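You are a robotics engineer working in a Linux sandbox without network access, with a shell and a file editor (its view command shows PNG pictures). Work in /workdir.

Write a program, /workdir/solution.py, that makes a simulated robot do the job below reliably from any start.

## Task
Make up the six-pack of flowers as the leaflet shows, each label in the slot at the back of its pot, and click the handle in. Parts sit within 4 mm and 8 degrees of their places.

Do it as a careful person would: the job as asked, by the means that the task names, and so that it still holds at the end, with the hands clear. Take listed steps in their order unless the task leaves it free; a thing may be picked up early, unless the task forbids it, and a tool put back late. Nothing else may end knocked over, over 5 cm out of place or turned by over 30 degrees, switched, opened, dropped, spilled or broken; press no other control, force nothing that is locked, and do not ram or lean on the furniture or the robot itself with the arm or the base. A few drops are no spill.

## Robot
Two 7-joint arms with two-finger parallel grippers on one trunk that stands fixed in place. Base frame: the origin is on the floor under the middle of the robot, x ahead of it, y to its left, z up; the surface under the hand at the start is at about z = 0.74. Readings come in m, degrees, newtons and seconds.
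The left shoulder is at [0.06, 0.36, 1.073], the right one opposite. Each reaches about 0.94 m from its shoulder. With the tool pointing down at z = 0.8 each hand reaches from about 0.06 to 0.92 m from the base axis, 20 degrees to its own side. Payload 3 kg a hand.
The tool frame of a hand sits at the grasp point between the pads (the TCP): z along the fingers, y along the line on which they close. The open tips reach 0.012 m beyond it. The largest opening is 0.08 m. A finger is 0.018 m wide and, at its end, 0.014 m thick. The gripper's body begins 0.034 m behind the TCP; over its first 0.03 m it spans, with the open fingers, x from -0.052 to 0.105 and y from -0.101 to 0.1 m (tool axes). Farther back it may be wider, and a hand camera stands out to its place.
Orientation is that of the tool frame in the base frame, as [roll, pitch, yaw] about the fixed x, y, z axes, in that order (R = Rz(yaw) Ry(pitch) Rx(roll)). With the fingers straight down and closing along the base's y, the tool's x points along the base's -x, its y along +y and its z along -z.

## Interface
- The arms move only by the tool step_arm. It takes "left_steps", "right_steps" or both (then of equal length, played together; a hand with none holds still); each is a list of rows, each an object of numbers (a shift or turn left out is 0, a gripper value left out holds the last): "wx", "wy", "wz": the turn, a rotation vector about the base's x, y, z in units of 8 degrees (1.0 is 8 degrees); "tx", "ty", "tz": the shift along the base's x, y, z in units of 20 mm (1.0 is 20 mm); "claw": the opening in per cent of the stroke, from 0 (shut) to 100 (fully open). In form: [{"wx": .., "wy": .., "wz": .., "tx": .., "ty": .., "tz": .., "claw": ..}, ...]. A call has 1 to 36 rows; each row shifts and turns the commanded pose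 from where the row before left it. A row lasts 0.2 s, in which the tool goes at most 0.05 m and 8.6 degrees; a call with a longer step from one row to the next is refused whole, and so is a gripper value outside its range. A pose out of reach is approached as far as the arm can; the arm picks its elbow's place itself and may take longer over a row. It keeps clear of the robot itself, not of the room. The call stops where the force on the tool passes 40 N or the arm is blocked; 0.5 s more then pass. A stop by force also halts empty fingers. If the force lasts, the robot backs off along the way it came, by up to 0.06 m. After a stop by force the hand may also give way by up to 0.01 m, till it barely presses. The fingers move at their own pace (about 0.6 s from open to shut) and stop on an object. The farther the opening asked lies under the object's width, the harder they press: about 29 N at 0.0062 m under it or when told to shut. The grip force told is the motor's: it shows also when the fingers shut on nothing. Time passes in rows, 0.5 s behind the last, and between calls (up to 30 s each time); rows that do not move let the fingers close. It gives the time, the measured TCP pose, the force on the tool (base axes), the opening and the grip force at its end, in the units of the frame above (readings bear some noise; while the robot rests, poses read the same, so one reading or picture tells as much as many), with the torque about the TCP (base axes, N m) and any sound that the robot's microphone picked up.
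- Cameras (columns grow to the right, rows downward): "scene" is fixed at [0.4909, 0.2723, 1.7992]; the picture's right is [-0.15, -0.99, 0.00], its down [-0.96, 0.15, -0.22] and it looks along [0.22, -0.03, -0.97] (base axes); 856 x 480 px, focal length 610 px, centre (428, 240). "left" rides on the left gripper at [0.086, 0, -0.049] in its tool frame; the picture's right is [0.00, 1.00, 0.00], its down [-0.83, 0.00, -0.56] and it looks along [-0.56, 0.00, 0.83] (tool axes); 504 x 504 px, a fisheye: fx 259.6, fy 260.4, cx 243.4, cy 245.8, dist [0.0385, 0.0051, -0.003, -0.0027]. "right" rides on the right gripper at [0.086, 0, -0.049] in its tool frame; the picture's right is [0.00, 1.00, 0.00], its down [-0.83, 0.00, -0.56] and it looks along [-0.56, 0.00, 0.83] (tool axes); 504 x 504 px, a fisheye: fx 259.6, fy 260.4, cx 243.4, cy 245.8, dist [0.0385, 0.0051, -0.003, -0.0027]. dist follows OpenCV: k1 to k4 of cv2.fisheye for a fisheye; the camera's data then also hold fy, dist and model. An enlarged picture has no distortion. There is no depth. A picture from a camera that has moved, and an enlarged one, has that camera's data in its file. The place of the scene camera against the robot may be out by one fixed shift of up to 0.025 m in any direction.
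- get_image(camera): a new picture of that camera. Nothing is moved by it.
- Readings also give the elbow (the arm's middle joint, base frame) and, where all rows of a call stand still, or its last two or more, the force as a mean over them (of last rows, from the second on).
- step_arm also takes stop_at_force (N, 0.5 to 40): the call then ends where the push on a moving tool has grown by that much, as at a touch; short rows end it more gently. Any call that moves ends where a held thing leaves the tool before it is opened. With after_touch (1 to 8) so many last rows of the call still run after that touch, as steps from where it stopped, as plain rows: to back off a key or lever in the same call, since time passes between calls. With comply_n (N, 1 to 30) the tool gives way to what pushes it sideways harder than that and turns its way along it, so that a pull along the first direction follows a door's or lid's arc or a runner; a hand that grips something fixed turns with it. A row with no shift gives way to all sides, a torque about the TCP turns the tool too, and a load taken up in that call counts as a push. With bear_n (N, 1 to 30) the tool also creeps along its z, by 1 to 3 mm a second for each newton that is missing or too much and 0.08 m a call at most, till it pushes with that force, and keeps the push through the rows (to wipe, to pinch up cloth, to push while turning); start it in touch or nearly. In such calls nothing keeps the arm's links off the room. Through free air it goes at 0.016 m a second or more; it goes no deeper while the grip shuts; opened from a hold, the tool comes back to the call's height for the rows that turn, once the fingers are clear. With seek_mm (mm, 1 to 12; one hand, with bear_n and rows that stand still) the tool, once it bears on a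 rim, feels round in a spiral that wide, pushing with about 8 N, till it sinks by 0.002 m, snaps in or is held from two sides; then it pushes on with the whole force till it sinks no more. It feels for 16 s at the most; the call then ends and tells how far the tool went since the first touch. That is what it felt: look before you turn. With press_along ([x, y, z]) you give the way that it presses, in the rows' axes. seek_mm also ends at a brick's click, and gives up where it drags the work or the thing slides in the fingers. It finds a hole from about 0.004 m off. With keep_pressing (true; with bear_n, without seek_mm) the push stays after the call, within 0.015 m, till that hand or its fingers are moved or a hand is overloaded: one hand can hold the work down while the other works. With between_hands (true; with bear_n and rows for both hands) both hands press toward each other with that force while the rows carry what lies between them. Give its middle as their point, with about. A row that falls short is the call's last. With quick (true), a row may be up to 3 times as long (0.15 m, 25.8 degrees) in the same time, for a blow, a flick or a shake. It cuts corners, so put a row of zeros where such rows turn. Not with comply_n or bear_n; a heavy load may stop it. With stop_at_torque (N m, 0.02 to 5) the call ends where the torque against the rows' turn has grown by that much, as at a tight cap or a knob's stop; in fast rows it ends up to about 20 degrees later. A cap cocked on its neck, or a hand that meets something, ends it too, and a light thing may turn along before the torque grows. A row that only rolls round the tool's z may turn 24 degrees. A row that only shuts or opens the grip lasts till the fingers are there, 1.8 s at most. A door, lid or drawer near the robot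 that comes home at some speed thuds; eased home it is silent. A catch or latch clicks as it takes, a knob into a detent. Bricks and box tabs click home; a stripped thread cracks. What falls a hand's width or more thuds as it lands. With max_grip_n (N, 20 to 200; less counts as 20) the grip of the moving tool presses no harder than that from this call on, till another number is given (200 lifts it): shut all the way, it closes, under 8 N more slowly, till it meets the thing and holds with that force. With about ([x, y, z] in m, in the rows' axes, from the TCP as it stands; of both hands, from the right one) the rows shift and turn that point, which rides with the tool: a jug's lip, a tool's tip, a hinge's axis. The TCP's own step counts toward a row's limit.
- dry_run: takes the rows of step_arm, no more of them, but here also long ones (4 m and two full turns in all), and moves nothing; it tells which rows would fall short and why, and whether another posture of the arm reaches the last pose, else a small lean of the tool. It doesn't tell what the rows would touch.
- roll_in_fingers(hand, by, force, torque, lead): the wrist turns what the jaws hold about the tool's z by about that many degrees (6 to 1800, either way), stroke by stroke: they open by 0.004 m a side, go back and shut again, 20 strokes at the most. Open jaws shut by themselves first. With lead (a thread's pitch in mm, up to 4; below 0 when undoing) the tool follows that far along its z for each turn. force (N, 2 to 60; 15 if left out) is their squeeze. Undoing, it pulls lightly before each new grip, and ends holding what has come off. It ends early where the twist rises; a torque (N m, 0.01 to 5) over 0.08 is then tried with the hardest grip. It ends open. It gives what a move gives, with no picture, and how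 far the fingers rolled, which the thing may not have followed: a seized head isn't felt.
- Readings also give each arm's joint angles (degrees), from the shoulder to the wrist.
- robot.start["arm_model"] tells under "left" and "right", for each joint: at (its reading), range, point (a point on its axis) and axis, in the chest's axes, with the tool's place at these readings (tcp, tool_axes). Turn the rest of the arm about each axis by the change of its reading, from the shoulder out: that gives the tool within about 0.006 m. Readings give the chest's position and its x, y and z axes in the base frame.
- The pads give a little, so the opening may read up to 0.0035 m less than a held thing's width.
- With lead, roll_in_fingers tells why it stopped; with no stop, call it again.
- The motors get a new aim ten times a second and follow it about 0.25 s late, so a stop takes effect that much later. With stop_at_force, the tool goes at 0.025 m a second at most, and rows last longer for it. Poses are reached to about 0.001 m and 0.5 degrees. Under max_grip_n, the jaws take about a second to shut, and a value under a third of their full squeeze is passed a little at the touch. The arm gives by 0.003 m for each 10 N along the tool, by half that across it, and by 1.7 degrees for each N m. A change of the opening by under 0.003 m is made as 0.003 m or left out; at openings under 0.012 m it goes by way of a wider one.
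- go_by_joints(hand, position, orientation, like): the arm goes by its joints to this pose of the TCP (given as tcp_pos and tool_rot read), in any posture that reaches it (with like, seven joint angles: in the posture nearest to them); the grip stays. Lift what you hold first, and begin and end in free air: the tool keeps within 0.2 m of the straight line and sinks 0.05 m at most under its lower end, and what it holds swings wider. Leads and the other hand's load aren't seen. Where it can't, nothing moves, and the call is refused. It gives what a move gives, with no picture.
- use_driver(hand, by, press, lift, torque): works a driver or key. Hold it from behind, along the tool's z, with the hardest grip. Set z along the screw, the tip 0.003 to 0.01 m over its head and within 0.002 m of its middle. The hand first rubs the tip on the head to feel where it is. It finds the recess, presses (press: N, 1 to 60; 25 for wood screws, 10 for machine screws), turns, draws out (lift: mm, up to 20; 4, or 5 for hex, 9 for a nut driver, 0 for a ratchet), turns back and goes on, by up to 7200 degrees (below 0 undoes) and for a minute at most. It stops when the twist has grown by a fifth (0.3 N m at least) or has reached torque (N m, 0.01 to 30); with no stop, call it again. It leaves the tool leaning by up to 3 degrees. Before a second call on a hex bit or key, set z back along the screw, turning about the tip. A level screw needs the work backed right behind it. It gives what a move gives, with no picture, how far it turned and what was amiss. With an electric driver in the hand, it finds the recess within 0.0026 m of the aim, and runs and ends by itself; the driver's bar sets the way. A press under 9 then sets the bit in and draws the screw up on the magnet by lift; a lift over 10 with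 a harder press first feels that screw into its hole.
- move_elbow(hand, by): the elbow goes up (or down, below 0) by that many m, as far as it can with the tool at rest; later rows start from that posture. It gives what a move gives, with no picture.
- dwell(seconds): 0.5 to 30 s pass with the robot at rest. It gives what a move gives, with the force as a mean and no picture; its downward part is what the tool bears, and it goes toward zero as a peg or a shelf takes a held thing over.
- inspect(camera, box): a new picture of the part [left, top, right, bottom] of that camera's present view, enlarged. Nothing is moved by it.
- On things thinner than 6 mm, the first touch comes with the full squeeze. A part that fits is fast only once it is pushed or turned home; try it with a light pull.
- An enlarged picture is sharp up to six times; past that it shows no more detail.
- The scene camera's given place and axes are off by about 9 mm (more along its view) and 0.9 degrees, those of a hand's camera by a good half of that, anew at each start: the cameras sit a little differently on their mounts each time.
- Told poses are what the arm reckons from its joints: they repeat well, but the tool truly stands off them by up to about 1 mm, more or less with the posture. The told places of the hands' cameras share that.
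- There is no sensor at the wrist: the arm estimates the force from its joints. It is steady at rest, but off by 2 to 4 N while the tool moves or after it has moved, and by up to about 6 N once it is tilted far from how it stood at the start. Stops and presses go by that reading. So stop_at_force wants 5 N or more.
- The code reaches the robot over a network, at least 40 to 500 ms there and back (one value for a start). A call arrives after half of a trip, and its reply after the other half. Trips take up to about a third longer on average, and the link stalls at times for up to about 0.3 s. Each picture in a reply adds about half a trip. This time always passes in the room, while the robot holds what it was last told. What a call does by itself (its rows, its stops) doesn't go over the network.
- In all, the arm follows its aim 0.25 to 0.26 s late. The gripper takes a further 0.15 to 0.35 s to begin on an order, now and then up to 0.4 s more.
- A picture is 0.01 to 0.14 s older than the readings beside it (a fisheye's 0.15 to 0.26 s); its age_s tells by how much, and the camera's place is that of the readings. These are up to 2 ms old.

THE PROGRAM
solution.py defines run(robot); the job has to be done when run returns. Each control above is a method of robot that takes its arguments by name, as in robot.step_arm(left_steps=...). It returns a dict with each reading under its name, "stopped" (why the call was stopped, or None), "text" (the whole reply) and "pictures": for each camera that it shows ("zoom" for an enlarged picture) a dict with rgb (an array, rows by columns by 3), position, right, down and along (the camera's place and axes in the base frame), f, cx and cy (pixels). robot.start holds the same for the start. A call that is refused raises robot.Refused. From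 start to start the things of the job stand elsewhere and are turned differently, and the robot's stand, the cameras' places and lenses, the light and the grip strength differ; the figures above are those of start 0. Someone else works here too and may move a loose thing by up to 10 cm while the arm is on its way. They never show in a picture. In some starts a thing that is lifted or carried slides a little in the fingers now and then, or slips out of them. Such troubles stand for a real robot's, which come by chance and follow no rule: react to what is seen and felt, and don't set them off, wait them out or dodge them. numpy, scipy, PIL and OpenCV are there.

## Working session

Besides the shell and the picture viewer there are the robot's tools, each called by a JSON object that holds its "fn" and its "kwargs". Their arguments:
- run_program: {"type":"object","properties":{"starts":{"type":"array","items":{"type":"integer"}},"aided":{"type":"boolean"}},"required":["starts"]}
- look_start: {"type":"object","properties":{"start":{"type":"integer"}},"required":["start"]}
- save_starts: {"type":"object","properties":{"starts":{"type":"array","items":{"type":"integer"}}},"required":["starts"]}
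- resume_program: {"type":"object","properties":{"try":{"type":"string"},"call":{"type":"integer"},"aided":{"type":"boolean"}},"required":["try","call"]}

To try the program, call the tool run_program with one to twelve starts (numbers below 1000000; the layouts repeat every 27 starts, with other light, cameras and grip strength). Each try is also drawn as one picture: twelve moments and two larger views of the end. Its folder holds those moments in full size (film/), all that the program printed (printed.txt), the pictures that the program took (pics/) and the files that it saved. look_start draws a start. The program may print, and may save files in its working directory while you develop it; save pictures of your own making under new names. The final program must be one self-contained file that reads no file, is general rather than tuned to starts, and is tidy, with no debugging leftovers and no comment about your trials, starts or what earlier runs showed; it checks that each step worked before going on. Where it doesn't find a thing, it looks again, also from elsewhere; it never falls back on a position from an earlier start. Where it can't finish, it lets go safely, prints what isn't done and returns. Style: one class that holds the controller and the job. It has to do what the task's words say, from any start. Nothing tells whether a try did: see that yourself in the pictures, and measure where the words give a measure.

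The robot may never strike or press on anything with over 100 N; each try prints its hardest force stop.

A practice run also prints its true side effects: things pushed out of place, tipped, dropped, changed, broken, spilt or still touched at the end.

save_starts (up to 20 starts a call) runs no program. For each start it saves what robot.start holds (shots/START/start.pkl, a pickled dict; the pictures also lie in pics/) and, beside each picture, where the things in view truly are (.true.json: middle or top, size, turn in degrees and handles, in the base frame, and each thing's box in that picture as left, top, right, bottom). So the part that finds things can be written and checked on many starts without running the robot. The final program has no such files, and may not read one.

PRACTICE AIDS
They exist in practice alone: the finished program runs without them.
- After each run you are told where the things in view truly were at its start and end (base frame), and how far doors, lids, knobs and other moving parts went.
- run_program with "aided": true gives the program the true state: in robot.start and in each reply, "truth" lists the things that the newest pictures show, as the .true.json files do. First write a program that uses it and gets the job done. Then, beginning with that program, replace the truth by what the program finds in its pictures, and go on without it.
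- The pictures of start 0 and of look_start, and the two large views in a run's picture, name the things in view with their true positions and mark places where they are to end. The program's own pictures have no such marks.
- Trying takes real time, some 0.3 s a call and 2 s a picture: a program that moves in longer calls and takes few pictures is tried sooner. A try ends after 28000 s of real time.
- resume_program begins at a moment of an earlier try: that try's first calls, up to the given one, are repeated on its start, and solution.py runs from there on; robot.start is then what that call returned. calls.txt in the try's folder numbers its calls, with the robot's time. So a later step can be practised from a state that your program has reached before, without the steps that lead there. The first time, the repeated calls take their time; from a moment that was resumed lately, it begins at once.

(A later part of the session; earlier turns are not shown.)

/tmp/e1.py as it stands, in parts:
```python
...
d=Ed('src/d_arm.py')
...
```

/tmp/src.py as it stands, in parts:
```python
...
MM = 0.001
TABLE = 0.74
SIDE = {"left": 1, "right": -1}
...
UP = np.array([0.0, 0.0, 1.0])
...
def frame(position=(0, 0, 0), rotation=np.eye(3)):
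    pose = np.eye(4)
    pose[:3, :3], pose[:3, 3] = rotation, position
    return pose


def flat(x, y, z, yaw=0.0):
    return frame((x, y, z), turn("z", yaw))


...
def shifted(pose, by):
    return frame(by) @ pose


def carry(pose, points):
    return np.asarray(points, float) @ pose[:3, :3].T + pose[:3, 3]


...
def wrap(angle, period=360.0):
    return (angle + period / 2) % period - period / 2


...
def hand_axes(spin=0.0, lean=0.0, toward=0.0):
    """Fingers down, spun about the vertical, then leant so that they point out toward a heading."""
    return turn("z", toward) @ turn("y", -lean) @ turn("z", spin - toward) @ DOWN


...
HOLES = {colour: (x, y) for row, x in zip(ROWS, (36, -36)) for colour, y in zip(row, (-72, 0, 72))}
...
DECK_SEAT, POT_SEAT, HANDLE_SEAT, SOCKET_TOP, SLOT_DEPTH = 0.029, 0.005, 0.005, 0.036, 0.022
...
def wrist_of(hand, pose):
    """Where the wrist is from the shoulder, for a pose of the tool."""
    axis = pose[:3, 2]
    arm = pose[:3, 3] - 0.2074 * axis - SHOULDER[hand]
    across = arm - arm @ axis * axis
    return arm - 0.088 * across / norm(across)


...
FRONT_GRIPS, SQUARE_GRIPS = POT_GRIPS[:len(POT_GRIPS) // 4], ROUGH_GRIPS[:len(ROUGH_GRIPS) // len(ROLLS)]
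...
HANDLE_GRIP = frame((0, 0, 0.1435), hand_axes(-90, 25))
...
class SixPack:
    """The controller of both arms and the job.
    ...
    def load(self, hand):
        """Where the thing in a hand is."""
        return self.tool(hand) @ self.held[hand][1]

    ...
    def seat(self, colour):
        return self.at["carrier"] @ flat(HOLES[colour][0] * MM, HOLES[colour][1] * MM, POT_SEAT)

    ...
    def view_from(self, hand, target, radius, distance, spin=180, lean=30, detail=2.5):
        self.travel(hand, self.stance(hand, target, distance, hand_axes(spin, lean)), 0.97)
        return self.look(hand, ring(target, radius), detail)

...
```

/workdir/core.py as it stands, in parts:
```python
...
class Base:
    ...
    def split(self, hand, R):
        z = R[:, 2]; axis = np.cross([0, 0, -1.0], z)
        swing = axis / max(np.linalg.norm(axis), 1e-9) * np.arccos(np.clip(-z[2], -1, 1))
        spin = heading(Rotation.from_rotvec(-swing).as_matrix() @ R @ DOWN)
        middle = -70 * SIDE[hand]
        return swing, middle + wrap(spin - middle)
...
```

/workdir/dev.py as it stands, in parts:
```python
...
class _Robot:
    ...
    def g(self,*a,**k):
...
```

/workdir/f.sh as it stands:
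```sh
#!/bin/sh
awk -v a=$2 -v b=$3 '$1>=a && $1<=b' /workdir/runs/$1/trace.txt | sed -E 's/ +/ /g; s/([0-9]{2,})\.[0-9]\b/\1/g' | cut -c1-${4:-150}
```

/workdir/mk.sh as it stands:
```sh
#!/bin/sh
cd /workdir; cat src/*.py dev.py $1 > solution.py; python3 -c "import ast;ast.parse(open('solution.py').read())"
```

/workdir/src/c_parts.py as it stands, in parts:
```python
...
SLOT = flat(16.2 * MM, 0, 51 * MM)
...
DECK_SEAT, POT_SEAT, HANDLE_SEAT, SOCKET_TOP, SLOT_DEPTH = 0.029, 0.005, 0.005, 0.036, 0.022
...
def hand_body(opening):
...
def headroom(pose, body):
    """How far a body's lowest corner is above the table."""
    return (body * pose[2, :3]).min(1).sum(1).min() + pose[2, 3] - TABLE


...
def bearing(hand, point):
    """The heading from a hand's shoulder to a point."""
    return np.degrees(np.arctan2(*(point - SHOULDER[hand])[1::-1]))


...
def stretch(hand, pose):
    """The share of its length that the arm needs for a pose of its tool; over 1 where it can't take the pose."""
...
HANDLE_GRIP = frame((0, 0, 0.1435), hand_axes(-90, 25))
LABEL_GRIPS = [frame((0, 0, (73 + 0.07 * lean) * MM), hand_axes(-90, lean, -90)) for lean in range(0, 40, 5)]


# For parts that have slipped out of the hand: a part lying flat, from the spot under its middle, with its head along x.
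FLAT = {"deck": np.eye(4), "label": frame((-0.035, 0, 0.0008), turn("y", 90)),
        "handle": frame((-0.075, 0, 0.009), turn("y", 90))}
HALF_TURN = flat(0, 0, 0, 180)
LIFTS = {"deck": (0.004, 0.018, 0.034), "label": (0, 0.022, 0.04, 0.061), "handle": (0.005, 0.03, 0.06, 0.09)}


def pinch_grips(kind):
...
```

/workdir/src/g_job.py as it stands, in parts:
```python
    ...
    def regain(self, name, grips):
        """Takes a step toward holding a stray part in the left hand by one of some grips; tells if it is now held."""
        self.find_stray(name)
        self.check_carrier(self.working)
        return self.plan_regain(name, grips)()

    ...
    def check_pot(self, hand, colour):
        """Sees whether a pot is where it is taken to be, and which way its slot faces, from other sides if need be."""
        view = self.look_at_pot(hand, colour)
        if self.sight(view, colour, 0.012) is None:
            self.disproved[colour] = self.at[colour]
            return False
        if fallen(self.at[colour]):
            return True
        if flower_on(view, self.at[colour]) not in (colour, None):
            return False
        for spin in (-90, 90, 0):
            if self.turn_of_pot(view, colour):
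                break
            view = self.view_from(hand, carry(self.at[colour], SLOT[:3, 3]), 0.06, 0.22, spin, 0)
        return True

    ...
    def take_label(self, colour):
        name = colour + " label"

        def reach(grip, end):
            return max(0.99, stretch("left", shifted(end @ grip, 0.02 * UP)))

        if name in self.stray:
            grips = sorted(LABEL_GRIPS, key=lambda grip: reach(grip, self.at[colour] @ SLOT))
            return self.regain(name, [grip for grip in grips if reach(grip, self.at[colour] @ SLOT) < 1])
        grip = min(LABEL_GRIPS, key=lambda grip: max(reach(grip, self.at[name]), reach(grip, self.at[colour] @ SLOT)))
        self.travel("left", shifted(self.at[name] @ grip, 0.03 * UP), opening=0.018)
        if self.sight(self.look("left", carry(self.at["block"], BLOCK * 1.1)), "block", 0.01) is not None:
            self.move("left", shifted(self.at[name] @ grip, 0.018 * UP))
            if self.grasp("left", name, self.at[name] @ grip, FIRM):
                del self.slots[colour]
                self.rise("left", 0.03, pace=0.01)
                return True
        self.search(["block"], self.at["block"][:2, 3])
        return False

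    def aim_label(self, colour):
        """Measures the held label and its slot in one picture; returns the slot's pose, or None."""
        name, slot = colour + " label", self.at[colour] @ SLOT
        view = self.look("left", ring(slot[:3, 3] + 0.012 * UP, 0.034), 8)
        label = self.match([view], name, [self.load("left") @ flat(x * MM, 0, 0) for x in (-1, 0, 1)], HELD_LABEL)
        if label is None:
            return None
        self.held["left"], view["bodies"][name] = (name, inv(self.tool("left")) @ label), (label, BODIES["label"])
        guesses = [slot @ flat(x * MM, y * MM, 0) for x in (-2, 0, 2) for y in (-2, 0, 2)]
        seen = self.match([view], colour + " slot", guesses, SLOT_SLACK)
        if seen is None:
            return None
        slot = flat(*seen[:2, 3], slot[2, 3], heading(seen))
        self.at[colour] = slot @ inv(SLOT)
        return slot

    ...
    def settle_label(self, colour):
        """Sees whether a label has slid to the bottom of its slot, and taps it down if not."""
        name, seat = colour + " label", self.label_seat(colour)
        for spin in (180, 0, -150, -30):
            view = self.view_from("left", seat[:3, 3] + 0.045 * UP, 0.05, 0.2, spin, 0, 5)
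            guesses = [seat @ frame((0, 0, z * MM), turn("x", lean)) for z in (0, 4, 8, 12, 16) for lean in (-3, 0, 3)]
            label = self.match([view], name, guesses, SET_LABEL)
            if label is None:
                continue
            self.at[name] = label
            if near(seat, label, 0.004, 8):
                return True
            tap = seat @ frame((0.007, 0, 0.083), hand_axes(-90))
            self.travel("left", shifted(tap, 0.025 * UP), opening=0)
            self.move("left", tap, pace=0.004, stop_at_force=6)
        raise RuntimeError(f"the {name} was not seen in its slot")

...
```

```bash
cd /workdir && sed -n 311,475p src/c_parts.py; cat src/a_geom.py | sed -n 1,77p
```

```text
def flat_outline(name):
    """The outline of a part that lies flat, as seen from above."""
    if name == "deck":
        return DECK
    if name == "handle":
        side, top, tint = [(63, 113), (-75, 113), (-75, 121), (74, 121)], 16, GREENER
    else:
        hue = HUES.get(name.split()[0])
        side, top = [(-35, 2.5), (-28, 5.6), (5, 5.6), (9, 12), (35, 12)], 1.6
        tint = LIGHTER if hue is None else 0.8 * np.cos(np.radians(hue - np.array([0, 120, 240])))
    return outline([(x, -y) for x, y in side] + side[::-1], top, tint, 6, 0.2)


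def above(grasp, height):
    """Where a leaning hand comes from: above the grasp and a little behind it, in the plane between its pads."""
    way = UP - 0.3 * grasp[:3, 2] * (1, 1, 0)
    return shifted(grasp, height * (way - way @ grasp[:3, 1] * grasp[:3, 1]))


def hidden(view, points, bodies):
    """Which points lie behind any of some bodies (each a pose and its boxes), as a view has them."""
    behind = np.zeros(len(points), bool)
    for pose, body in bodies:
        eye = carry(inv(pose), view["pose"][:3, 3])
        grown = body + np.array([-1.5, 1.5])[:, None] * MM
        crossings = (grown[:, :, None] - eye) / (carry(inv(pose), points) - eye + 1e-12)
        enter, leave = crossings.min(1).max(-1), crossings.max(1).min(-1)
        behind |= ((enter < leave) & (enter > 0) & (enter < 0.97)).any(0)
    return behind


def colour_of(tint):
    """The flower colour that a tint is, or None."""
    hue, saturation, value = cv2.cvtColor(np.float32([[tint]]), cv2.COLOR_RGB2HSV)[0, 0]
    if saturation < 0.22:
        return "white" if value > 0.4 else None
    colour = min(HUES, key=lambda name: abs(wrap(hue - HUES[name])))
    return colour if abs(wrap(hue - HUES[colour])) < 22 and value > (0.12 if colour == "purple" else 0.25) else None


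def pot_edges(view, pose):
    eye = carry(inv(pose), view["pose"][:3, 3])
    into_mouth = view["f"] / norm(eye) > 1500 and eye[2] > 0.1 and pose[2, 2] > 0.95
    rows = [POT_MOUTH] if into_mouth else []
    # An edge of the cup that runs close beside the lip would be mistaken for the lip's.
    for part, other, margin in ((POT_LIP, POT_CUP, 0), (POT_CUP, POT_LIP, 8 * into_mouth)):
        edges = silhouette(view, pose, part, GREYER if into_mouth else DARKER, 0.003)
        hull = cv2.convexHull(project(view, carry(pose, other)).astype(np.float32))
        pixels = project(view, carry(pose, edges[:, :3])).tolist()
        rows.append(edges[[k for k, pixel in enumerate(pixels) if cv2.pointPolygonTest(hull, pixel, True) < -margin]])
    return np.vstack(rows)


def block_edges(view, pose):
    edges = silhouette(view, pose, BLOCK, BROWNER, 0.006)
    return edges[~hidden(view, carry(pose, edges[:, :3]), [(pose, BODIES["labels"])])]


def handle_edges(view, pose):
    rows = []
    for k, part in enumerate(HANDLE_PARTS):
        edges = silhouette(view, pose, part, GREENER, 0.002)
        edges = edges[(edges[:, 2] < 0.025) | (np.arange(len(edges)) % 3 == 0)]
        rows.append(edges[~hidden(view, carry(pose, edges[:, :3]), [(pose, np.delete(BODIES["handle"], k, 0))])])
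    edges = np.vstack(rows)
    edges = edges[(edges[:, 2] > 0.146) | (abs(edges[:, 1]) < 0.11) | (edges[:, 2] < 0.134)]
    return edges[norm(carry(inv(view["pose"]) @ pose, edges[:, :3]), axis=1) > 0.08]


def label_edges(view, pose):
    stake, head = (silhouette(view, pose, part, ANY, 0.0015) for part in (STAKE, HEAD))
    edges = np.vstack([stake[stake[:, 2] < 0.0395], head[head[:, 2] > 0.0405]])
    potted = pose[2, 2] > 0.95 and pose[2, 3] > TABLE + 0.028
    return edges[carry(pose, edges[:, :3])[:, 2] > TABLE + POT_SEAT + SLOT[2, 3]] if potted else edges


EDGES = {"pot": pot_edges, "block": block_edges, "handle": handle_edges, "label": label_edges,
         "carrier": lambda view, pose: CARRIER, "deck": lambda view, pose: DECK, "slot": lambda view, pose: SLOT_EDGES}


def commonest_colour(view, points):
    """The flower colour that most of some points have, or None."""
    colours = [colour_of(tint) for tint in tints(view, points)]
    colour = max(HOLES, key=colours.count)
    return colour if colours.count(colour) > len(colours) / 2 else None


def flower_on(view, pot):
    """The colour of the flower, if a black pot with one stands at a pose."""
    red, green, blue = np.median(tints(view, carry(pot, POT_RIM[:, :3] * (0.93, 0.93, 1))), axis=0)
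    if max(red, green, blue) > 0.55 or red - blue > 0.08:
        return None
    petals = np.vstack([ring(BLOOM, 0.005), ring(BLOOM, 0.008)])
    colours = [commonest_colour(view, carry(pot @ flat(0, 0, 0, quarter), petals)) for quarter in QUARTERS]
    # Seen from the side, the table behind a flower would pass for white petals.
    from_above = view["pose"][2, 3] - pot[2, 3] > 0.85 * gap(view["pose"], pot)
    pale = "white" if "white" in colours and from_above else None
    return next((colour for colour in colours if colour in HUES), pale)


def coloured_like(view, name, pose):
    """Whether a part at a pose has that part's colour."""
    if kind_of(name) == "label":
        return commonest_colour(view, carry(pose, HEAD_FACE)) == name.split()[0]
    if name not in ("block", "handle"):
        return True
    points = carry(pose, SCANS[name][0][:, :3] * ((0.8, 0.9, 1) if name == "block" else (0.4, 0.9, 0.985)))
    red, green, blue = tints(view, points)[inside(view, project(view, points))].T
    fitting = (red > 1.2 * green) & (green > blue) if name == "block" else green > 1.3 * red
    return fitting.sum() >= 0.6 * len(fitting)


def bare(view, spot):
    """Whether a view shows the table's own colour all round a spot."""
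    points = np.vstack([ring(spot, 0.02), ring(spot, 0.04)])
    red, _, blue = tints(view, points).T + 1e-3
    return np.mean(inside(view, project(view, points)) & (abs(np.log(blue / red) + 0.05) < 0.1) & (red > 0.45)) > 0.85


def black_patch(views, centre, radius, height, front):
    """How black, and where, the blackest pot-sized patch behind a front is that no known pot or hand explains."""
    shares = 0
    for view in views:
        grid, colours, shown = plan_view(view, np.r_[centre[:2], TABLE + height], radius, 0.003)
        dark = [body for name, body in view["bodies"].items() if name in HOLES or name in SIDE]
        explained = hidden(view, 2 * grid.reshape(-1, 3) - view["pose"][:3, 3], dark).reshape(shown.shape)
        red, green, blue = (colours / view["white"]).transpose(2, 0, 1)
        black = (green < 0.42) & (abs(red - blue) < 0.08) & (abs(green - blue) < 0.07)
        black &= shown & ~explained & (grid[..., 0] > front)
        shares = shares + cv2.GaussianBlur(black / len(views), (0, 0), 5, borderType=cv2.BORDER_CONSTANT)
    return shares.max(), grid.reshape(-1, 3)[shares.argmax()]


def without(view, names):
    return {**view, "bodies": {name: body for name, body in view["bodies"].items() if name not in names}}


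def backed(pose, distance):
    return pose @ flat(0, 0, -distance)


def between(hand, start, goal, pace):
    """The poses on the straight way to a goal, a row apart."""
    a, b = (np.r_[pose[:3, 3], *lean_and_spin(hand, pose)] for pose in (start, goal))
    angle = np.degrees(norm(b[3:6] - a[3:6])) + abs(b[6] - a[6])
    return [frame(at[:3], Rotation.from_rotvec(at[3:6]).as_matrix() @ turn("z", at[6]) @ DOWN)
            for at in np.linspace(a, b, 1 + int(np.ceil(max(gap(start, goal) / pace, angle / 7.5, 1))))[1:]]


def reachable(hand, pose):
    """A pose in free air, drawn toward the shoulder or away from it as far as the arm needs."""
    way = (pose[:3, 3] - SHOULDER[hand]) * (1, 1, 0)
    drawn = (shifted(pose, sign * share * way) for share in np.arange(0, 0.8, 0.005) for sign in (-1, 1))
    return next((other for other in drawn if stretch(hand, other) < 0.995 and not cramped(hand, other)), pose)


def raised(pose, height):
    return shifted(pose, max(height - pose[2, 3], 0) * UP)


def near(place, pose, distance, degrees):
    return pose is not None and gap(place, pose) < distance and norm(rotvec(place[:3, :3].T @ pose[:3, :3])) < degrees

"""Makes up the six-pack of flowers: deck, pots, labels and handle, in the leaflet's order."""
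from contextlib import suppress
from functools import partial
from itertools import product

import cv2
import numpy as np
from numpy.linalg import inv, norm
from scipy.optimize import least_squares
from scipy.spatial.distance import cdist
from scipy.spatial.transform import Rotation

MM = 0.001
TABLE = 0.74
SIDE = {"left": 1, "right": -1}
OTHER = {"left": "right", "right": "left"}
SHOULDER = {hand: np.array([0.06, 0.36 * side, 1.073]) for hand, side in SIDE.items()}
UP = np.array([0.0, 0.0, 1.0])
DOWN = np.diag([-1.0, 1.0, -1.0])


def turn(axes, degrees):
    return Rotation.from_euler(axes, degrees, degrees=True).as_matrix()


def frame(position=(0, 0, 0), rotation=np.eye(3)):
    pose = np.eye(4)
    pose[:3, :3], pose[:3, 3] = rotation, position
    return pose


def flat(x, y, z, yaw=0.0):
    return frame((x, y, z), turn("z", yaw))


def nudge(six):
    return frame(six[:3], Rotation.from_rotvec(six[3:]).as_matrix())


def shifted(pose, by):
    return frame(by) @ pose


def carry(pose, points):
    return np.asarray(points, float) @ pose[:3, :3].T + pose[:3, 3]


def heading(pose):
    return np.degrees(np.arctan2(pose[1, 0], pose[0, 0]))


def levelled(pose):
    """The pose on the table under a pose."""
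    return flat(*pose[:2, 3], TABLE, heading(pose))


def wrap(angle, period=360.0):
    return (angle + period / 2) % period - period / 2


def rotvec(rotation):
    return Rotation.from_matrix(rotation).as_rotvec(degrees=True)


def gap(a, b):
    return norm(a[:3, 3] - b[:3, 3])


def hand_axes(spin=0.0, lean=0.0, toward=0.0):
    """Fingers down, spun about the vertical, then leant so that they point out toward a heading."""
    return turn("z", toward) @ turn("y", -lean) @ turn("z", spin - toward) @ DOWN


def ring(centre, radius, count=12):
    angles = np.linspace(0, 2 * np.pi, count, endpoint=False)
    return np.asarray(centre) + radius * np.c_[np.cos(angles), np.sin(angles), 0 * angles]
```

```bash
cd /workdir && python3 - <<'E'
p='src/g_job.py'; s=open(p).read()
s=s.replace("""            view = self.view_from(hand, carry(self.at[colour], SLOT[:3, 3]), 0.06, 0.22, spin, 0)
""","""            slot = carry(self.at[colour], SLOT[:3, 3])
            view = self.view_from(hand, slot, 0.06, 0.22, bearing(hand, slot) + spin * SIDE[hand], 0)
""")
s=s.replace("""        for spin in (-90, 90, 0):
            if self.turn_of_pot""","""        for spin in (-80, 90, 10):
            if self.turn_of_pot""")
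s=s.replace("""        name = colour + " label"

        def reach(grip, end):
            return max(0.99, stretch("left", shifted(end @ grip, 0.02 * UP)))

        if name in self.stray:
            grips = sorted(LABEL_GRIPS, key=lambda grip: reach(grip, self.at[colour] @ SLOT))
            return self.regain(name, [grip for grip in grips if reach(grip, self.at[colour] @ SLOT) < 1])
        grip = min(LABEL_GRIPS, key=lambda grip: max(reach(grip, self.at[name]), reach(grip, self.at[colour] @ SLOT)))
""","""        name, slot = colour + " label", self.at[colour] @ SLOT
        if name in self.stray:
            return self.regain(name, label_grips(slot))
        grip = label_grips(self.at[name], slot)[0]
""")
s=s.replace("""            tap = seat @ frame((0.007, 0, 0.083), hand_axes(-90))
""","""            tap = seat @ flat(0.007, 0, 0.01) @ label_grips(shifted(seat, SLOT_DEPTH * UP))[0]
""")
open(p,'w').write(s)
p='src/c_parts.py'; s=open(p).read()
s=s.replace("""for lean in range(0, 40, 5)]

""","""for lean in range(0, 40, 5)]


def label_grips(*places):
    \"\"\"The left hand's grips on a label that reach some places, the best first.\"\"\"
    def reach(grip):
        return max(0.99, *(stretch("left", shifted(place @ grip, 0.02 * UP)) for place in places))
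    return sorted((grip for grip in LABEL_GRIPS if reach(grip) < 1), key=reach) or LABEL_GRIPS[-1:]

""",1)
open(p,'w').write(s)
E
python3 lint.py; grep -n "SLOT_DEPTH\b" src/c_parts.py; cat src/*.py > /tmp/s.py; cd /tmp; python3 - <<'E'
from s import *
for x,y in ((0.859,0.158),(0.88,0.12),(0.80,0.2),(0.9,0.1)):
    slot=flat(x,y,0.796,10); g=label_grips(slot); seat=shifted(slot,-SLOT_DEPTH*UP)
    tap=seat@flat(0.007,0,0.01)@g[0]
    print(len(g),np.degrees(np.arccos(-g[0][2,2])).round(),stretch('left',tap),stretch('left',shifted(tap,0.025*UP)), headroom(tap,hand_body(0))+TABLE-seat[2,3])
E
```

```text
unused ['run'] []
no method set()
1885 lines; triple blanks 0
52:DECK_SEAT, POT_SEAT, HANDLE_SEAT, SOCKET_TOP, SLOT_DEPTH = 0.029, 0.005, 0.005, 0.036, 0.022
5 20.0 0.9985640871478559 0.9977604459945059 0.06987449718897532
1 35.0 2.0 2.0 0.06372462026472281
8 0.0 0.940348111371998 0.9405489355702581 0.07099999999999995
1 35.0 2.0 2.0 0.06372462026472281
```

```bash
cd /workdir && ls shots | tr '\n' ' '; cat truths.py | head -30; cat > /tmp/r.py <<'E'
import sys,json,glob; sys.path.insert(0,'/tmp')
from s import *
rows=[]
for n in sorted(map(int,[d.split('/')[-1] for d in glob.glob('/workdir/shots/*')])):
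    T={}
    for f in glob.glob(f'/workdir/shots/{n}/pics/*.true.json'):
        j=json.load(open(f)); 
        for t in (j if isinstance(j,list) else j.get('things',j)):
            T[t['name']]=t
    if 'plant carrier' not in T: print(n,'no carrier'); continue
    c=T['plant carrier']; C=flat(*c['centre'][:2],TABLE,wrap(c['yaw']+90))
    out=[]
    for col in ('red','yellow','purple'):
        seat=C@flat(HOLES[col][0]*MM,HOLES[col][1]*MM,POT_SEAT)
        out+= [min(norm(wrist_of('left',shifted(seat@SLOT@g,0.02*UP)))/0.7185 for g in LABEL_GRIPS), min(norm(wrist_of('left',seat@g))/0.7185 for g,_ in FRONT_GRIPS)]
    h=T.get('carrier handle'); hs=0
    if h: H=flat(*h['centre'][:2],TABLE+0.005,wrap(h['yaw']+90)); hs=norm(wrist_of('left',H@HANDLE_GRIP))/0.7185
    print(n,n%27,c['centre'][:2],wrap(c['yaw']+90),np.round(out[-2:],3),h and h['centre'][:2],round(hs,3))
E
python3 /tmp/r.py
```

```text
0 1 10 11 12 13 14 15 16 17 18 19 2 20 21 22 23 24 25 26 3 4 5 6 7 8 9 import json,pickle,numpy as np
def truth(s):
    T={}
    for c in ['scene','left','right']:
        for t in json.load(open(f'shots/{s}/pics/000_{c}.true.json'))['things']: T.setdefault(t['name'],t)
    return T
0 0 [0.752, 0.229] -12.0 [0.93  0.753] [0.825, 0.535] 0.861
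1 1 [0.706, 0.217] 8.0 [0.85  0.732] [0.891, 0.516] 0.946
2 2 [0.746, 0.202] 2.0 [0.915 0.778] [0.877, 0.459] 0.914
3 3 [0.788, 0.207] 1.0 [0.973 0.827] [0.855, 0.504] 0.896
4 4 [0.791, 0.197] -4.0 [0.985 0.827] [0.829, 0.498] 0.856
5 5 [0.758, 0.188] 0.0 [0.937 0.796] [0.9, 0.498] 0.956
6 6 [0.749, 0.237] -9.0 [0.924 0.752] [0.822, 0.55] 0.864
7 7 [0.715, 0.201] -17.0 [0.887 0.711] [0.809, 0.51] 0.831
8 8 [0.746, 0.193] 3.0 [0.916 0.783] [0.904, 0.407] 0.945
9 9 [0.779, 0.223] -6.0 [0.966 0.799] [0.83, 0.54] 0.869
10 10 [0.74, 0.209] -11.0 [0.919 0.748] [0.826, 0.515] 0.856
11 11 [0.795, 0.219] 11.0 [0.968 0.848] [0.845, 0.532] 0.887
12 12 [0.73, 0.21] -3.0 [0.897 0.748] [0.842, 0.506] 0.877
13 13 [0.736, 0.205] 8.0 [0.893 0.774] [0.797, 0.497] 0.815
14 14 [0.774, 0.243] 1.0 [0.948 0.797] [0.873, 0.528] 0.924
15 15 [0.71, 0.22] -8.0 [0.873 0.711] [0.823, 0.542] 0.86
16 16 [0.72, 0.204] -20.0 [0.888 0.711] [0.804, 0.507] 0.824
17 17 [0.764, 0.21] 6.0 [0.933 0.803] [0.84, 0.51] 0.88
18 18 [0.729, 0.215] 10.0 [0.879 0.765] [0.841, 0.539] 0.885
19 19 [0.716, 0.229] -16.0 [0.879 0.702] [0.836, 0.538] 0.879
20 20 [0.742, 0.208] 8.0 [0.901 0.78 ] [0.823, 0.545] 0.871
21 21 [0.71, 0.202] -7.0 [0.876 0.72 ] [0.828, 0.501] 0.856
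22 22 [0.746, 0.211] -12.0 [0.927 0.753] [0.822, 0.506] 0.848
23 23 [0.731, 0.213] -15.0 [0.906 0.729] [0.821, 0.532] 0.855
24 24 [0.743, 0.235] -2.0 [0.909 0.756] [0.824, 0.538] 0.864
25 25 [0.779, 0.208] 0.0 [0.961 0.814] [0.906, 0.496] 0.962
26 26 [0.752, 0.216] 8.0 [0.913 0.789] [0.789, 0.506] 0.804
```

```bash
cd /workdir && python3 - <<'E'
p='src/g_job.py'; s=open(p).read()
s=s.replace("""            tap = seat @ flat(0.007, 0, 0.01) @ label_grips(shifted(seat, SLOT_DEPTH * UP))[0]
""","""            under_finger = seat @ flat(0.007, 0, 0.01)
            tap = under_finger @ label_grips(under_finger)[0]
""")
open(p,'w').write(s)
E
python3 lint.py
cat > ex5.py <<'E'
_st=SixPack.settle_label; _m=SixPack.match; _F=[0]
def _settle(self,colour):
    _F[0]=colour in('purple','yellow','pink'); return _st(self,colour)
def _match(self,views,name,guesses,slack,*a,**k):
    r=_m(self,views,name,guesses,slack,*a,**k)
    if _F[0] and r is not None: _F[0]=0; return shifted(r,0.008*UP)
    return r
SixPack.settle_label=_settle; SixPack.match=_match
E
cat ex4.py ex5.py > ex6.py; ./mk.sh ex6.py
```

```text
unused ['run'] []
no method set()
1886 lines; triple blanks 0
```

{"fn": "run_program", "kwargs": {"starts": [139,146,133,138], "aided": true}}

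```text
start 139: the program ran to its end; ended at 1380 s after 456 calls; force stops 0; side effects: none; picture: runs/054_start139/film.png
truly, at the start (base frame, m): plant carrier middle [0.791, 0.197, 0.758], turned -94.0 degrees; pot deck middle [0.628, 0.484, 0.758], turned -87.0 degrees; red flower middle [0.834, -0.065, 0.768], turned -76.0 degrees; red label middle [0.594, -0.011, 0.78], turned -90.0 degrees; yellow flower middle [0.746, -0.191, 0.768], turned -102.0 degrees; yellow label middle [0.644, -0.066, 0.78], turned -90.0 degrees; purple flower middle [0.737, 0.008, 0.768], turned -92.0 degrees; purple label middle [0.644, 0.044, 0.78], turned -90.0 degrees; white flower middle [0.873, -0.139, 0.768], turned -89.0 degrees; white label middle [0.596, -0.066, 0.78], turned -90.0 degrees; orange flower middle [0.742, -0.087, 0.768], turned -86.0 degrees; orange label middle [0.596, 0.044, 0.78], turned -90.0 degrees; pink flower middle [0.843, 0.014, 0.768], turned -83.0 degrees; pink label middle [0.644, -0.011, 0.78], turned -90.0 degrees; carrier handle middle [0.829, 0.498, 0.819], turned -79.0 degrees; yellow flower leaves middle [0.743, -0.189, 0.822], turned to 0.0 degrees (shut 0.0, open 75.0)
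truly, at the end (base frame, m): plant carrier middle [0.791, 0.197, 0.758], turned -94.0 degrees; pot deck middle [0.79, 0.197, 0.771], turned -94.0 degrees; red flower middle [0.831, 0.265, 0.773], turned -94.0 degrees; red label middle [0.848, 0.263, 0.809], turned -94.0 degrees; yellow flower middle [0.826, 0.194, 0.773], turned -94.0 degrees; yellow label middle [0.842, 0.194, 0.809], turned -94.0 degrees; purple flower middle [0.821, 0.122, 0.773], turned -94.0 degrees; purple label middle [0.836, 0.121, 0.809], turned -94.0 degrees; white flower middle [0.759, 0.27, 0.773], turned -94.0 degrees; white label middle [0.774, 0.269, 0.809], turned -94.0 degrees; orange flower middle [0.755, 0.199, 0.773], turned -94.0 degrees; orange label middle [0.772, 0.198, 0.809], turned -94.0 degrees; pink flower middle [0.749, 0.128, 0.773], turned -94.0 degrees; pink label middle [0.766, 0.128, 0.809], turned -96.0 degrees; carrier handle middle [0.791, 0.197, 0.82], turned -94.0 degrees; deck rest middle [0.626, 0.485, 0.748], turned -87.0 degrees
truly, parts that move: yellow flower leaves turns from 0 (shut) to 75 (open) degrees: 0 at the start, 0 to 0 on the way, 0 at the end; purple flower leaves turns from 0 (shut) to 75 (open) degrees: -0 at the start, -0 to -0 on the way, -0 at the end; pink flower leaves turns from 0 (shut) to 75 (open) degrees: -0 at the start, -0.2 to 0.1 on the way, -0 at the end; orange flower leaves turns from 0 (shut) to 75 (open) degrees: -0 at the start, -0 to -0 on the way, -0 at the end; red flower leaves turns from 0 (shut) to 75 (open) degrees: 0 at the start, 0 to 0 on the way, 0 at the end; white flower leaves turns from 0 (shut) to 75 (open) degrees: -0 at the start, -0 to -0 on the way, -0 at the end

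start 146: the program ran to its end; ended at 1691 s after 569 calls; force stops 0; side effects: none; picture: runs/054_start146/film.png
truly, at the start (base frame, m): plant carrier middle [0.795, 0.22, 0.758], turned -79.0 degrees; pot deck middle [0.632, 0.532, 0.758], turned -79.0 degrees; red flower middle [0.802, -0.071, 0.768], turned -60.0 degrees; red label middle [0.588, 0.03, 0.78], turned -90.0 degrees; yellow flower middle [0.678, -0.198, 0.768], turned -109.0 degrees; yellow label middle [0.638, -0.024, 0.78], turned -90.0 degrees; purple flower middle [0.717, -0.037, 0.768], turned -103.0 degrees; purple label middle [0.638, 0.086, 0.78], turned -90.0 degrees; white flower middle [0.9, -0.196, 0.768], turned -61.0 degrees; white label middle [0.59, -0.025, 0.78], turned -90.0 degrees; orange flower middle [0.714, -0.118, 0.768], turned -88.0 degrees; orange label middle [0.59, 0.085, 0.78], turned -90.0 degrees; pink flower middle [0.84, 0.018, 0.768], turned -72.0 degrees; pink label middle [0.638, 0.031, 0.78], turned -90.0 degrees; carrier handle middle [0.845, 0.532, 0.819], turned -81.0 degrees; yellow flower leaves middle [0.675, -0.196, 0.822], turned to 0.0 degrees (shut 0.0, open 75.0)
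truly, at the end (base frame, m): plant carrier middle [0.794, 0.219, 0.758], turned -79.0 degrees; pot deck middle [0.794, 0.218, 0.771], turned -79.0 degrees; red flower middle [0.816, 0.296, 0.773], turned -79.0 degrees; red label middle [0.832, 0.299, 0.809], turned 101.0 degrees; yellow flower middle [0.83, 0.225, 0.773], turned -79.0 degrees; yellow label middle [0.847, 0.228, 0.809], turned -79.0 degrees; purple flower middle [0.843, 0.154, 0.773], turned -79.0 degrees; purple label middle [0.859, 0.156, 0.809], turned -75.0 degrees; white flower middle [0.745, 0.282, 0.773], turned -79.0 degrees; white label middle [0.761, 0.286, 0.809], turned -79.0 degrees; orange flower middle [0.759, 0.212, 0.773], turned -79.0 degrees; orange label middle [0.776, 0.216, 0.809], turned -79.0 degrees; pink flower middle [0.772, 0.141, 0.773], turned -79.0 degrees; pink label middle [0.789, 0.145, 0.809], turned 98.0 degrees; carrier handle middle [0.794, 0.219, 0.82], turned 101.0 degrees; deck rest middle [0.632, 0.532, 0.748], turned -79.0 degrees
truly, parts that move: yellow flower leaves turns from 0 (shut) to 75 (open) degrees: 0 at the start, 0 to 0 on the way, 0 at the end; orange flower leaves turns from 0 (shut) to 75 (open) degrees: -0 at the start, -0 to -0 on the way, -0 at the end; pink flower leaves turns from 0 (shut) to 75 (open) degrees: -0 at the start, -0 to 1.4 on the way, -0 at the end; purple flower leaves turns from 0 (shut) to 75 (open) degrees: -0 at the start, -0 to -0 on the way, -0 at the end; red flower leaves turns from 0 (shut) to 75 (open) degrees: 0 at the start, 0 to 0 on the way, 0 at the end; white flower leaves turns from 0 (shut) to 75 (open) degrees: -0 at the start, -0 to -0 on the way, -0 at the end

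start 133: the program ran to its end; ended at 1755 s after 493 calls; force stops 0; side effects: none; picture: runs/054_start133/film.png
truly, at the start (base frame, m): plant carrier middle [0.779, 0.208, 0.758], turned -90.0 degrees; pot deck middle [0.67, 0.523, 0.758], turned -118.0 degrees; red flower middle [0.844, -0.078, 0.768], turned -99.0 degrees; red label middle [0.604, -0.079, 0.78], turned -83.0 degrees; yellow flower middle [0.744, -0.197, 0.768], turned -105.0 degrees; yellow label middle [0.661, -0.127, 0.78], turned -83.0 degrees; purple flower middle [0.746, -0.039, 0.768], turned -112.0 degrees; purple label middle [0.648, -0.018, 0.78], turned -83.0 degrees; white flower middle [0.837, -0.172, 0.768], turned -64.0 degrees; white label middle [0.613, -0.133, 0.78], turned -83.0 degrees; orange flower middle [0.75, -0.116, 0.768], turned -94.0 degrees; orange label middle [0.6, -0.024, 0.78], turned -83.0 degrees; pink flower middle [0.859, 0.008, 0.768], turned -115.0 degrees; pink label middle [0.654, -0.072, 0.78], turned -83.0 degrees; carrier handle middle [0.906, 0.495, 0.819], turned -89.0 degrees; yellow flower leaves middle [0.742, -0.195, 0.822], turned to 0.0 degrees (shut 0.0, open 75.0)
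truly, at the end (base frame, m): plant carrier middle [0.779, 0.209, 0.758], turned -90.0 degrees; pot deck middle [0.779, 0.208, 0.771], turned -90.0 degrees; red flower middle [0.815, 0.28, 0.773], turned -90.0 degrees; red label middle [0.831, 0.28, 0.809], turned 90.0 degrees; yellow flower middle [0.816, 0.208, 0.773], turned -90.0 degrees; yellow label middle [0.833, 0.208, 0.809], turned -90.0 degrees; purple flower middle [0.815, 0.136, 0.773], turned -90.0 degrees; purple label middle [0.83, 0.135, 0.809], turned -90.0 degrees; white flower middle [0.743, 0.279, 0.773], turned -90.0 degrees; white label middle [0.759, 0.279, 0.809], turned -90.0 degrees; orange flower middle [0.742, 0.208, 0.773], turned -90.0 degrees; orange label middle [0.758, 0.208, 0.809], turned -90.0 degrees; pink flower middle [0.742, 0.137, 0.773], turned -91.0 degrees; pink label middle [0.76, 0.136, 0.809], turned -92.0 degrees; carrier handle middle [0.841, 0.208, 0.772], turned -93.0 degrees; deck rest middle [0.67, 0.523, 0.748], turned -118.0 degrees
truly, parts that move: yellow flower leaves turns from 0 (shut) to 75 (open) degrees: 0 at the start, 0 to 0 on the way, 0 at the end; orange flower leaves turns from 0 (shut) to 75 (open) degrees: -0 at the start, -0 to -0 on the way, -0 at the end; purple flower leaves turns from 0 (shut) to 75 (open) degrees: -0 at the start, -0 to -0 on the way, -0 at the end; pink flower leaves turns from 0 (shut) to 75 (open) degrees: -0 at the start, -0.2 to 0.1 on the way, -0 at the end; white flower leaves turns from 0 (shut) to 75 (open) degrees: -0 at the start, -0 to -0 on the way, -0 at the end; red flower leaves turns from 0 (shut) to 75 (open) degrees: 0 at the start, 0 to 0 on the way, 0 at the end

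start 138: the program ran to its end; ended at 1385 s after 415 calls; force stops 0; side effects: none; picture: runs/054_start138/film.png
truly, at the start (base frame, m): plant carrier middle [0.788, 0.207, 0.758], turned -89.0 degrees; pot deck middle [0.646, 0.51, 0.758], turned -83.0 degrees; red flower middle [0.824, -0.059, 0.768], turned -98.0 degrees; red label middle [0.623, -0.052, 0.78], turned -81.0 degrees; yellow flower middle [0.696, -0.209, 0.768], turned -114.0 degrees; yellow label middle [0.681, -0.099, 0.78], turned -81.0 degrees; purple flower middle [0.745, 0.025, 0.768], turned -89.0 degrees; purple label middle [0.665, 0.01, 0.78], turned -81.0 degrees; white flower middle [0.839, -0.184, 0.768], turned -102.0 degrees; white label middle [0.634, -0.106, 0.78], turned -81.0 degrees; orange flower middle [0.747, -0.065, 0.768], turned -100.0 degrees; orange label middle [0.617, 0.002, 0.78], turned -81.0 degrees; pink flower middle [0.846, 0.021, 0.768], turned -114.0 degrees; pink label middle [0.673, -0.045, 0.78], turned -81.0 degrees; carrier handle middle [0.855, 0.504, 0.819], turned -65.0 degrees; yellow flower leaves middle [0.693, -0.206, 0.822], turned to 0.0 degrees (shut 0.0, open 75.0)
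truly, at the end (base frame, m): plant carrier middle [0.787, 0.207, 0.758], turned -89.0 degrees; pot deck middle [0.786, 0.207, 0.771], turned -89.0 degrees; red flower middle [0.822, 0.28, 0.773], turned -90.0 degrees; red label middle [0.898, 0.219, 0.749], turned 103.0 degrees; yellow flower middle [0.823, 0.207, 0.773], turned -89.0 degrees; yellow label middle [0.838, 0.207, 0.809], turned -90.0 degrees; purple flower middle [0.823, 0.136, 0.773], turned -89.0 degrees; purple label middle [0.838, 0.137, 0.809], turned -89.0 degrees; white flower middle [0.749, 0.279, 0.773], turned -89.0 degrees; white label middle [0.766, 0.28, 0.809], turned -89.0 degrees; orange flower middle [0.751, 0.207, 0.773], turned -90.0 degrees; orange label middle [0.768, 0.207, 0.809], turned -90.0 degrees; pink flower middle [0.752, 0.135, 0.773], turned -89.0 degrees; pink label middle [0.77, 0.136, 0.809], turned -91.0 degrees; carrier handle middle [0.886, 0.365, 0.795], turned -102.0 degrees; deck rest middle [0.646, 0.51, 0.748], turned -83.0 degrees
truly, parts that move: yellow flower leaves turns from 0 (shut) to 75 (open) degrees: 0 at the start, 0 to 0 on the way, 0 at the end; purple flower leaves turns from 0 (shut) to 75 (open) degrees: -0 at the start, -0 to -0 on the way, -0 at the end; pink flower leaves turns from 0 (shut) to 75 (open) degrees: -0 at the start, -0.2 to -0 on the way, -0 at the end; orange flower leaves turns from 0 (shut) to 75 (open) degrees: -0 at the start, -0 to -0 on the way, -0 at the end; red flower leaves turns from 0 (shut) to 75 (open) degrees: 0 at the start, 0 to 2.3 on the way, 0 at the end; white flower leaves turns from 0 (shut) to 75 (open) degrees: -0 at the start, -0 to -0 on the way, -0 at the end
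```

```bash
cd /workdir; for s in 139 146 133 138; do echo == $s; grep -E "DROP|Error|plan_regain|SHORT|> drag|SLIP|File|T (red|pink) label|T carrier h|T pot" runs/054_start$s/trace.txt | sed -E 's/ +/ /g; s/([0-9]{2,})\.[0-9]\b/\1/g' | cut -c1-130; done; grep -A8 "> settle_label purple" runs/054_start139/trace.txt | cut -c1-170;  grep -A8 "> settle_label purple" runs/054_start146/trace.txt | cut -c1-170
```

```text
== 139
 33 DROP deck [708 342 854|-0.1 -0.3 0.1]
 34 T pot deck [0.676, 0.402, 0.763] 1 9
 48 plan_regain deck -> (deck left [675 402 761|-9.4 -0.3 0.6] [0.0 3.0 6.0|180 -18 90])
244 DROP red label [763 173 847|-0.1 -0.1 -2.5]
245 T red label [0.683, 0.134, 0.741] 71 90
260 plan_regain red label -> (red label left ([686 135 756|-180 20 -169] [666 136 756|-180 20 -166] [646 136 756|180 20 -157] [626
260 > drag red label left ([686 135 756|-180 20 -169] [666 136 756|-180 20 -166] [646 136 756|180 20 -157] [626 137 756|180 20 -14
291 plan_regain red label -> (red label [-8.2 0.0 31|-0.0 90 0.0] 0.011 [0.0 0.0 73|-180 0.0 90])
321 DROP pink label [742 99 847|-0.1 0.0 -3.0]
322 T pink label [0.71, 0.053, 0.741] 12 90
338 plan_regain pink label -> (pink label left ([709 58 756|180 -20 101] [709 48 756|180 -20 101] [709 38 756|180 -20 101] [709 28
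338 > drag pink label left ([709 58 756|180 -20 101] [709 48 756|180 -20 101] [709 38 756|180 -20 101] [709 28 756|180 -20 101] [7
355 plan_regain pink label -> (pink label [-8.2 0.0 20|-0.0 90 0.0] 0.011 [0.0 0.0 73|-180 0.0 90])
421 DROP handle [816 412 856|0.3 0.1 7.2]
422 T carrier handle [0.842, 0.5, 0.819] 11 12
436 plan_regain handle -> (handle left [826 496 745|-0.1 11 11] [0.0 0.0 143|155 0.0 90])
454 move left SHORT [790 196 953|155 -0.1 86] err [ 0.2 -0.1 -14] F [-1. 0.7 0.1] w 0.0405 
== 146
 33 DROP deck [652 493 855|0.2 0.0 10]
 34 T pot deck [0.633, 0.532, 0.758] 10 0
 48 plan_regain deck -> (deck left [633 531 755|-0.2 0.1 10] [0.0 3.0 6.0|180 -18 90])
 99 SLIP [699 -119 884|179 -30 2.8] 0.0308
151 SLIP [687 -102 939|-179 -25 6.7] 0.0406
248 DROP red label [643 90 847|-0.1 -0.0 2.6]
249 T red label [0.625, 0.05, 0.787] 108 102
263 plan_regain red label -> (red label right ([652 64 778|-180 0.0 -137] [672 65 778|-180 0.0 -134] [691 68 778|-180 0.0 -125] [7
263 > drag red label right ([652 64 778|-180 0.0 -137] [672 65 778|-180 0.0 -134] [691 68 778|-180 0.0 -125] [708 72 778|-180 0.0 
282 plan_regain red label -> (red label [-8.2 0.0 31|-0.0 90 0.0] 0.011 [0.0 0.0 73|-180 0.0 90])
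312 DROP pink label [788 145 808|0.2 0.3 10]
313 T pink label [0.763, 0.038, 0.741] 161 90
327 plan_regain pink label -> (pink label left ([762 37 753|-180 0.0 -109] [757 29 753|180 0.0 -112] [752 20 753|-180 0.0 -120] [7
327 > drag pink label left ([762 37 753|-180 0.0 -109] [757 29 753|180 0.0 -112] [752 20 753|-180 0.0 -120] [747 11 753|-180 0.0 -
345 plan_regain pink label -> (pink label [-8.2 0.0 31|-0.0 90 0.0] 0.011 [0.0 0.0 73|-180 0.0 90])
350 SLIP [744 7.5 779|180 0.0 119] 0
366 plan_regain pink label -> (pink label [-8.2 0.0 31|-0.0 90 0.0] 0.011 [0.0 0.0 73|-180 0.0 90])
434 DROP handle [794 219 856|-0.4 0.1 10]
435 T carrier handle [0.973, 0.33, 0.802] 4 142
449 plan_regain handle -> (handle left [-8.0 -117 120|-0.0 -70 -180] 0.008 [643 -7.2 749|45 90 0.0])
471 plan_regain handle -> (handle [-8.0 -117 65|-0.0 90 0.0] 0.008 [0.0 0.0 143|155 0.0 90])
567 move left SHORT [793 217 957|154 2.3 101] err [ 0.5 -0.3 -13. ] F [-1.8 1.4 0.8] w 0.0403 
== 133
 33 DROP deck [697 445 854|-0.3 0.3 -20]
 34 T pot deck [0.672, 0.52, 0.758] -26 0
 48 plan_regain deck -> (deck left [672 520 756|-0.0 -0.4 -25] [0.0 3.0 6.0|180 -18 90])
 76 plan_regain deck -> (deck left [781 208 772|-0.2 -3.2 0.6] [0.0 3.0 6.0|180 -18 90])
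290 DROP red label [673 29 847|-0.2 -0.1 5.2]
291 T red label [0.768, 0.052, 0.741] -171 90
305 plan_regain red label -> (red label right ([770 57 756|-180 20 -110] [770 37 756|-180 20 -110] [770 17 756|-180 20 -110] [770 
305 > drag red label right ([770 57 756|-180 20 -110] [770 37 756|-180 20 -110] [770 17 756|-180 20 -110] [770 -3.0 756|-180 20 -1
324 plan_regain red label -> (red label [-8.2 0.0 31|-0.0 90 0.0] 0.011 [0.0 0.0 73|-180 0.0 90])
354 DROP pink label [741 101 846|-0.4 0.2 1.4]
355 T pink label [0.759, 0.089, 0.777] 35 90
393 plan_regain pink label -> (pink label left ([758 94 792|180 -20 95] [748 76 792|180 -20 95] [738 59 792|180 -20 95] [728 42 79
393 > drag pink label left ([758 94 792|180 -20 95] [748 76 792|180 -20 95] [738 59 792|180 -20 95] [728 42 792|180 -20 95] [718 2
412 plan_regain pink label -> (pink label [-8.2 0.0 20|-0.0 90 0.0] 0.011 [0.0 0.0 73|-180 0.0 90])
476 DROP handle [779 210 792|0.2 -0.4 -0.2]
477 T carrier handle [0.841, 0.208, 0.772] -3 109
491 Error RuntimeError("the handle has slipped to where the fingers don't get at it")
492 T carrier handle [0.841, 0.208, 0.772] -3 109
== 138
 33 DROP deck [734 320 854|0.2 -0.0 3.3]
 34 T pot deck [0.696, 0.405, 0.764] 4 9
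 48 plan_regain deck -> (deck left [695 405 762|-8.7 -1.9 4.4] [0.0 3.0 6.0|180 -18 90])
243 DROP red label [837 279 808|0.0 0.4 0.3]
244 T red label [0.898, 0.219, 0.749] -167 104
305 Error RuntimeError('the red label slipped out of the hand and was not found again')
306 T red label [0.898, 0.219, 0.749] -167 104
313 DROP pink label [710 27 847|0.1 -0.1 5.4]
314 T pink label [0.724, -0.034, 0.741] 9 90
330 plan_regain pink label -> (pink label [-8.2 0.0 31|-0.0 90 0.0] 0.011 [0.0 0.0 73|-180 0.0 90])
398 DROP handle [796 249 855|-0.0 0.2 4.2]
399 T carrier handle [0.886, 0.365, 0.795] -12 126
413 Error RuntimeError("the handle has slipped to where the fingers don't get at it")
414 T carrier handle [0.886, 0.365, 0.795] -12 126
210  > settle_label purple
212     TRUE purple label [0.836, 0.121, 0.809] -4 tilt 3 was [0.838, 0.121, 0.835]
212   match v71 purple label [836.5 121.6 773.4|-0.6 -0.4 -3.9] 0.90
216   match v72 purple label None 0.40
218   match v73 purple label [837.1 121.0 776.6|-3.0 -0.2 -3.9] 0.80
218  < settle_label True
218 < set_label True
218 > set_label yellow
220  match v74 block [618.6 -10.6 740.1|0.0 0.0 0.0] 1.00
216  > settle_label purple
218     TRUE purple label [0.859, 0.158, 0.809] 10 tilt 1 was [0.86, 0.157, 0.834]
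218   match v72 purple label [860.4 157.1 774.9|-0.2 -1.3 10.7] 0.99
222   match v73 purple label [859.7 156.5 774.1|-0.1 -0.5 9.9] 0.52
222  < settle_label True
222 < set_label True
222 > set_label yellow
224  match v74 block [612.9 30.8 740.0|0.0 -0.0 0.3] 0.75
227  claw left 0 -> 0.0007
```

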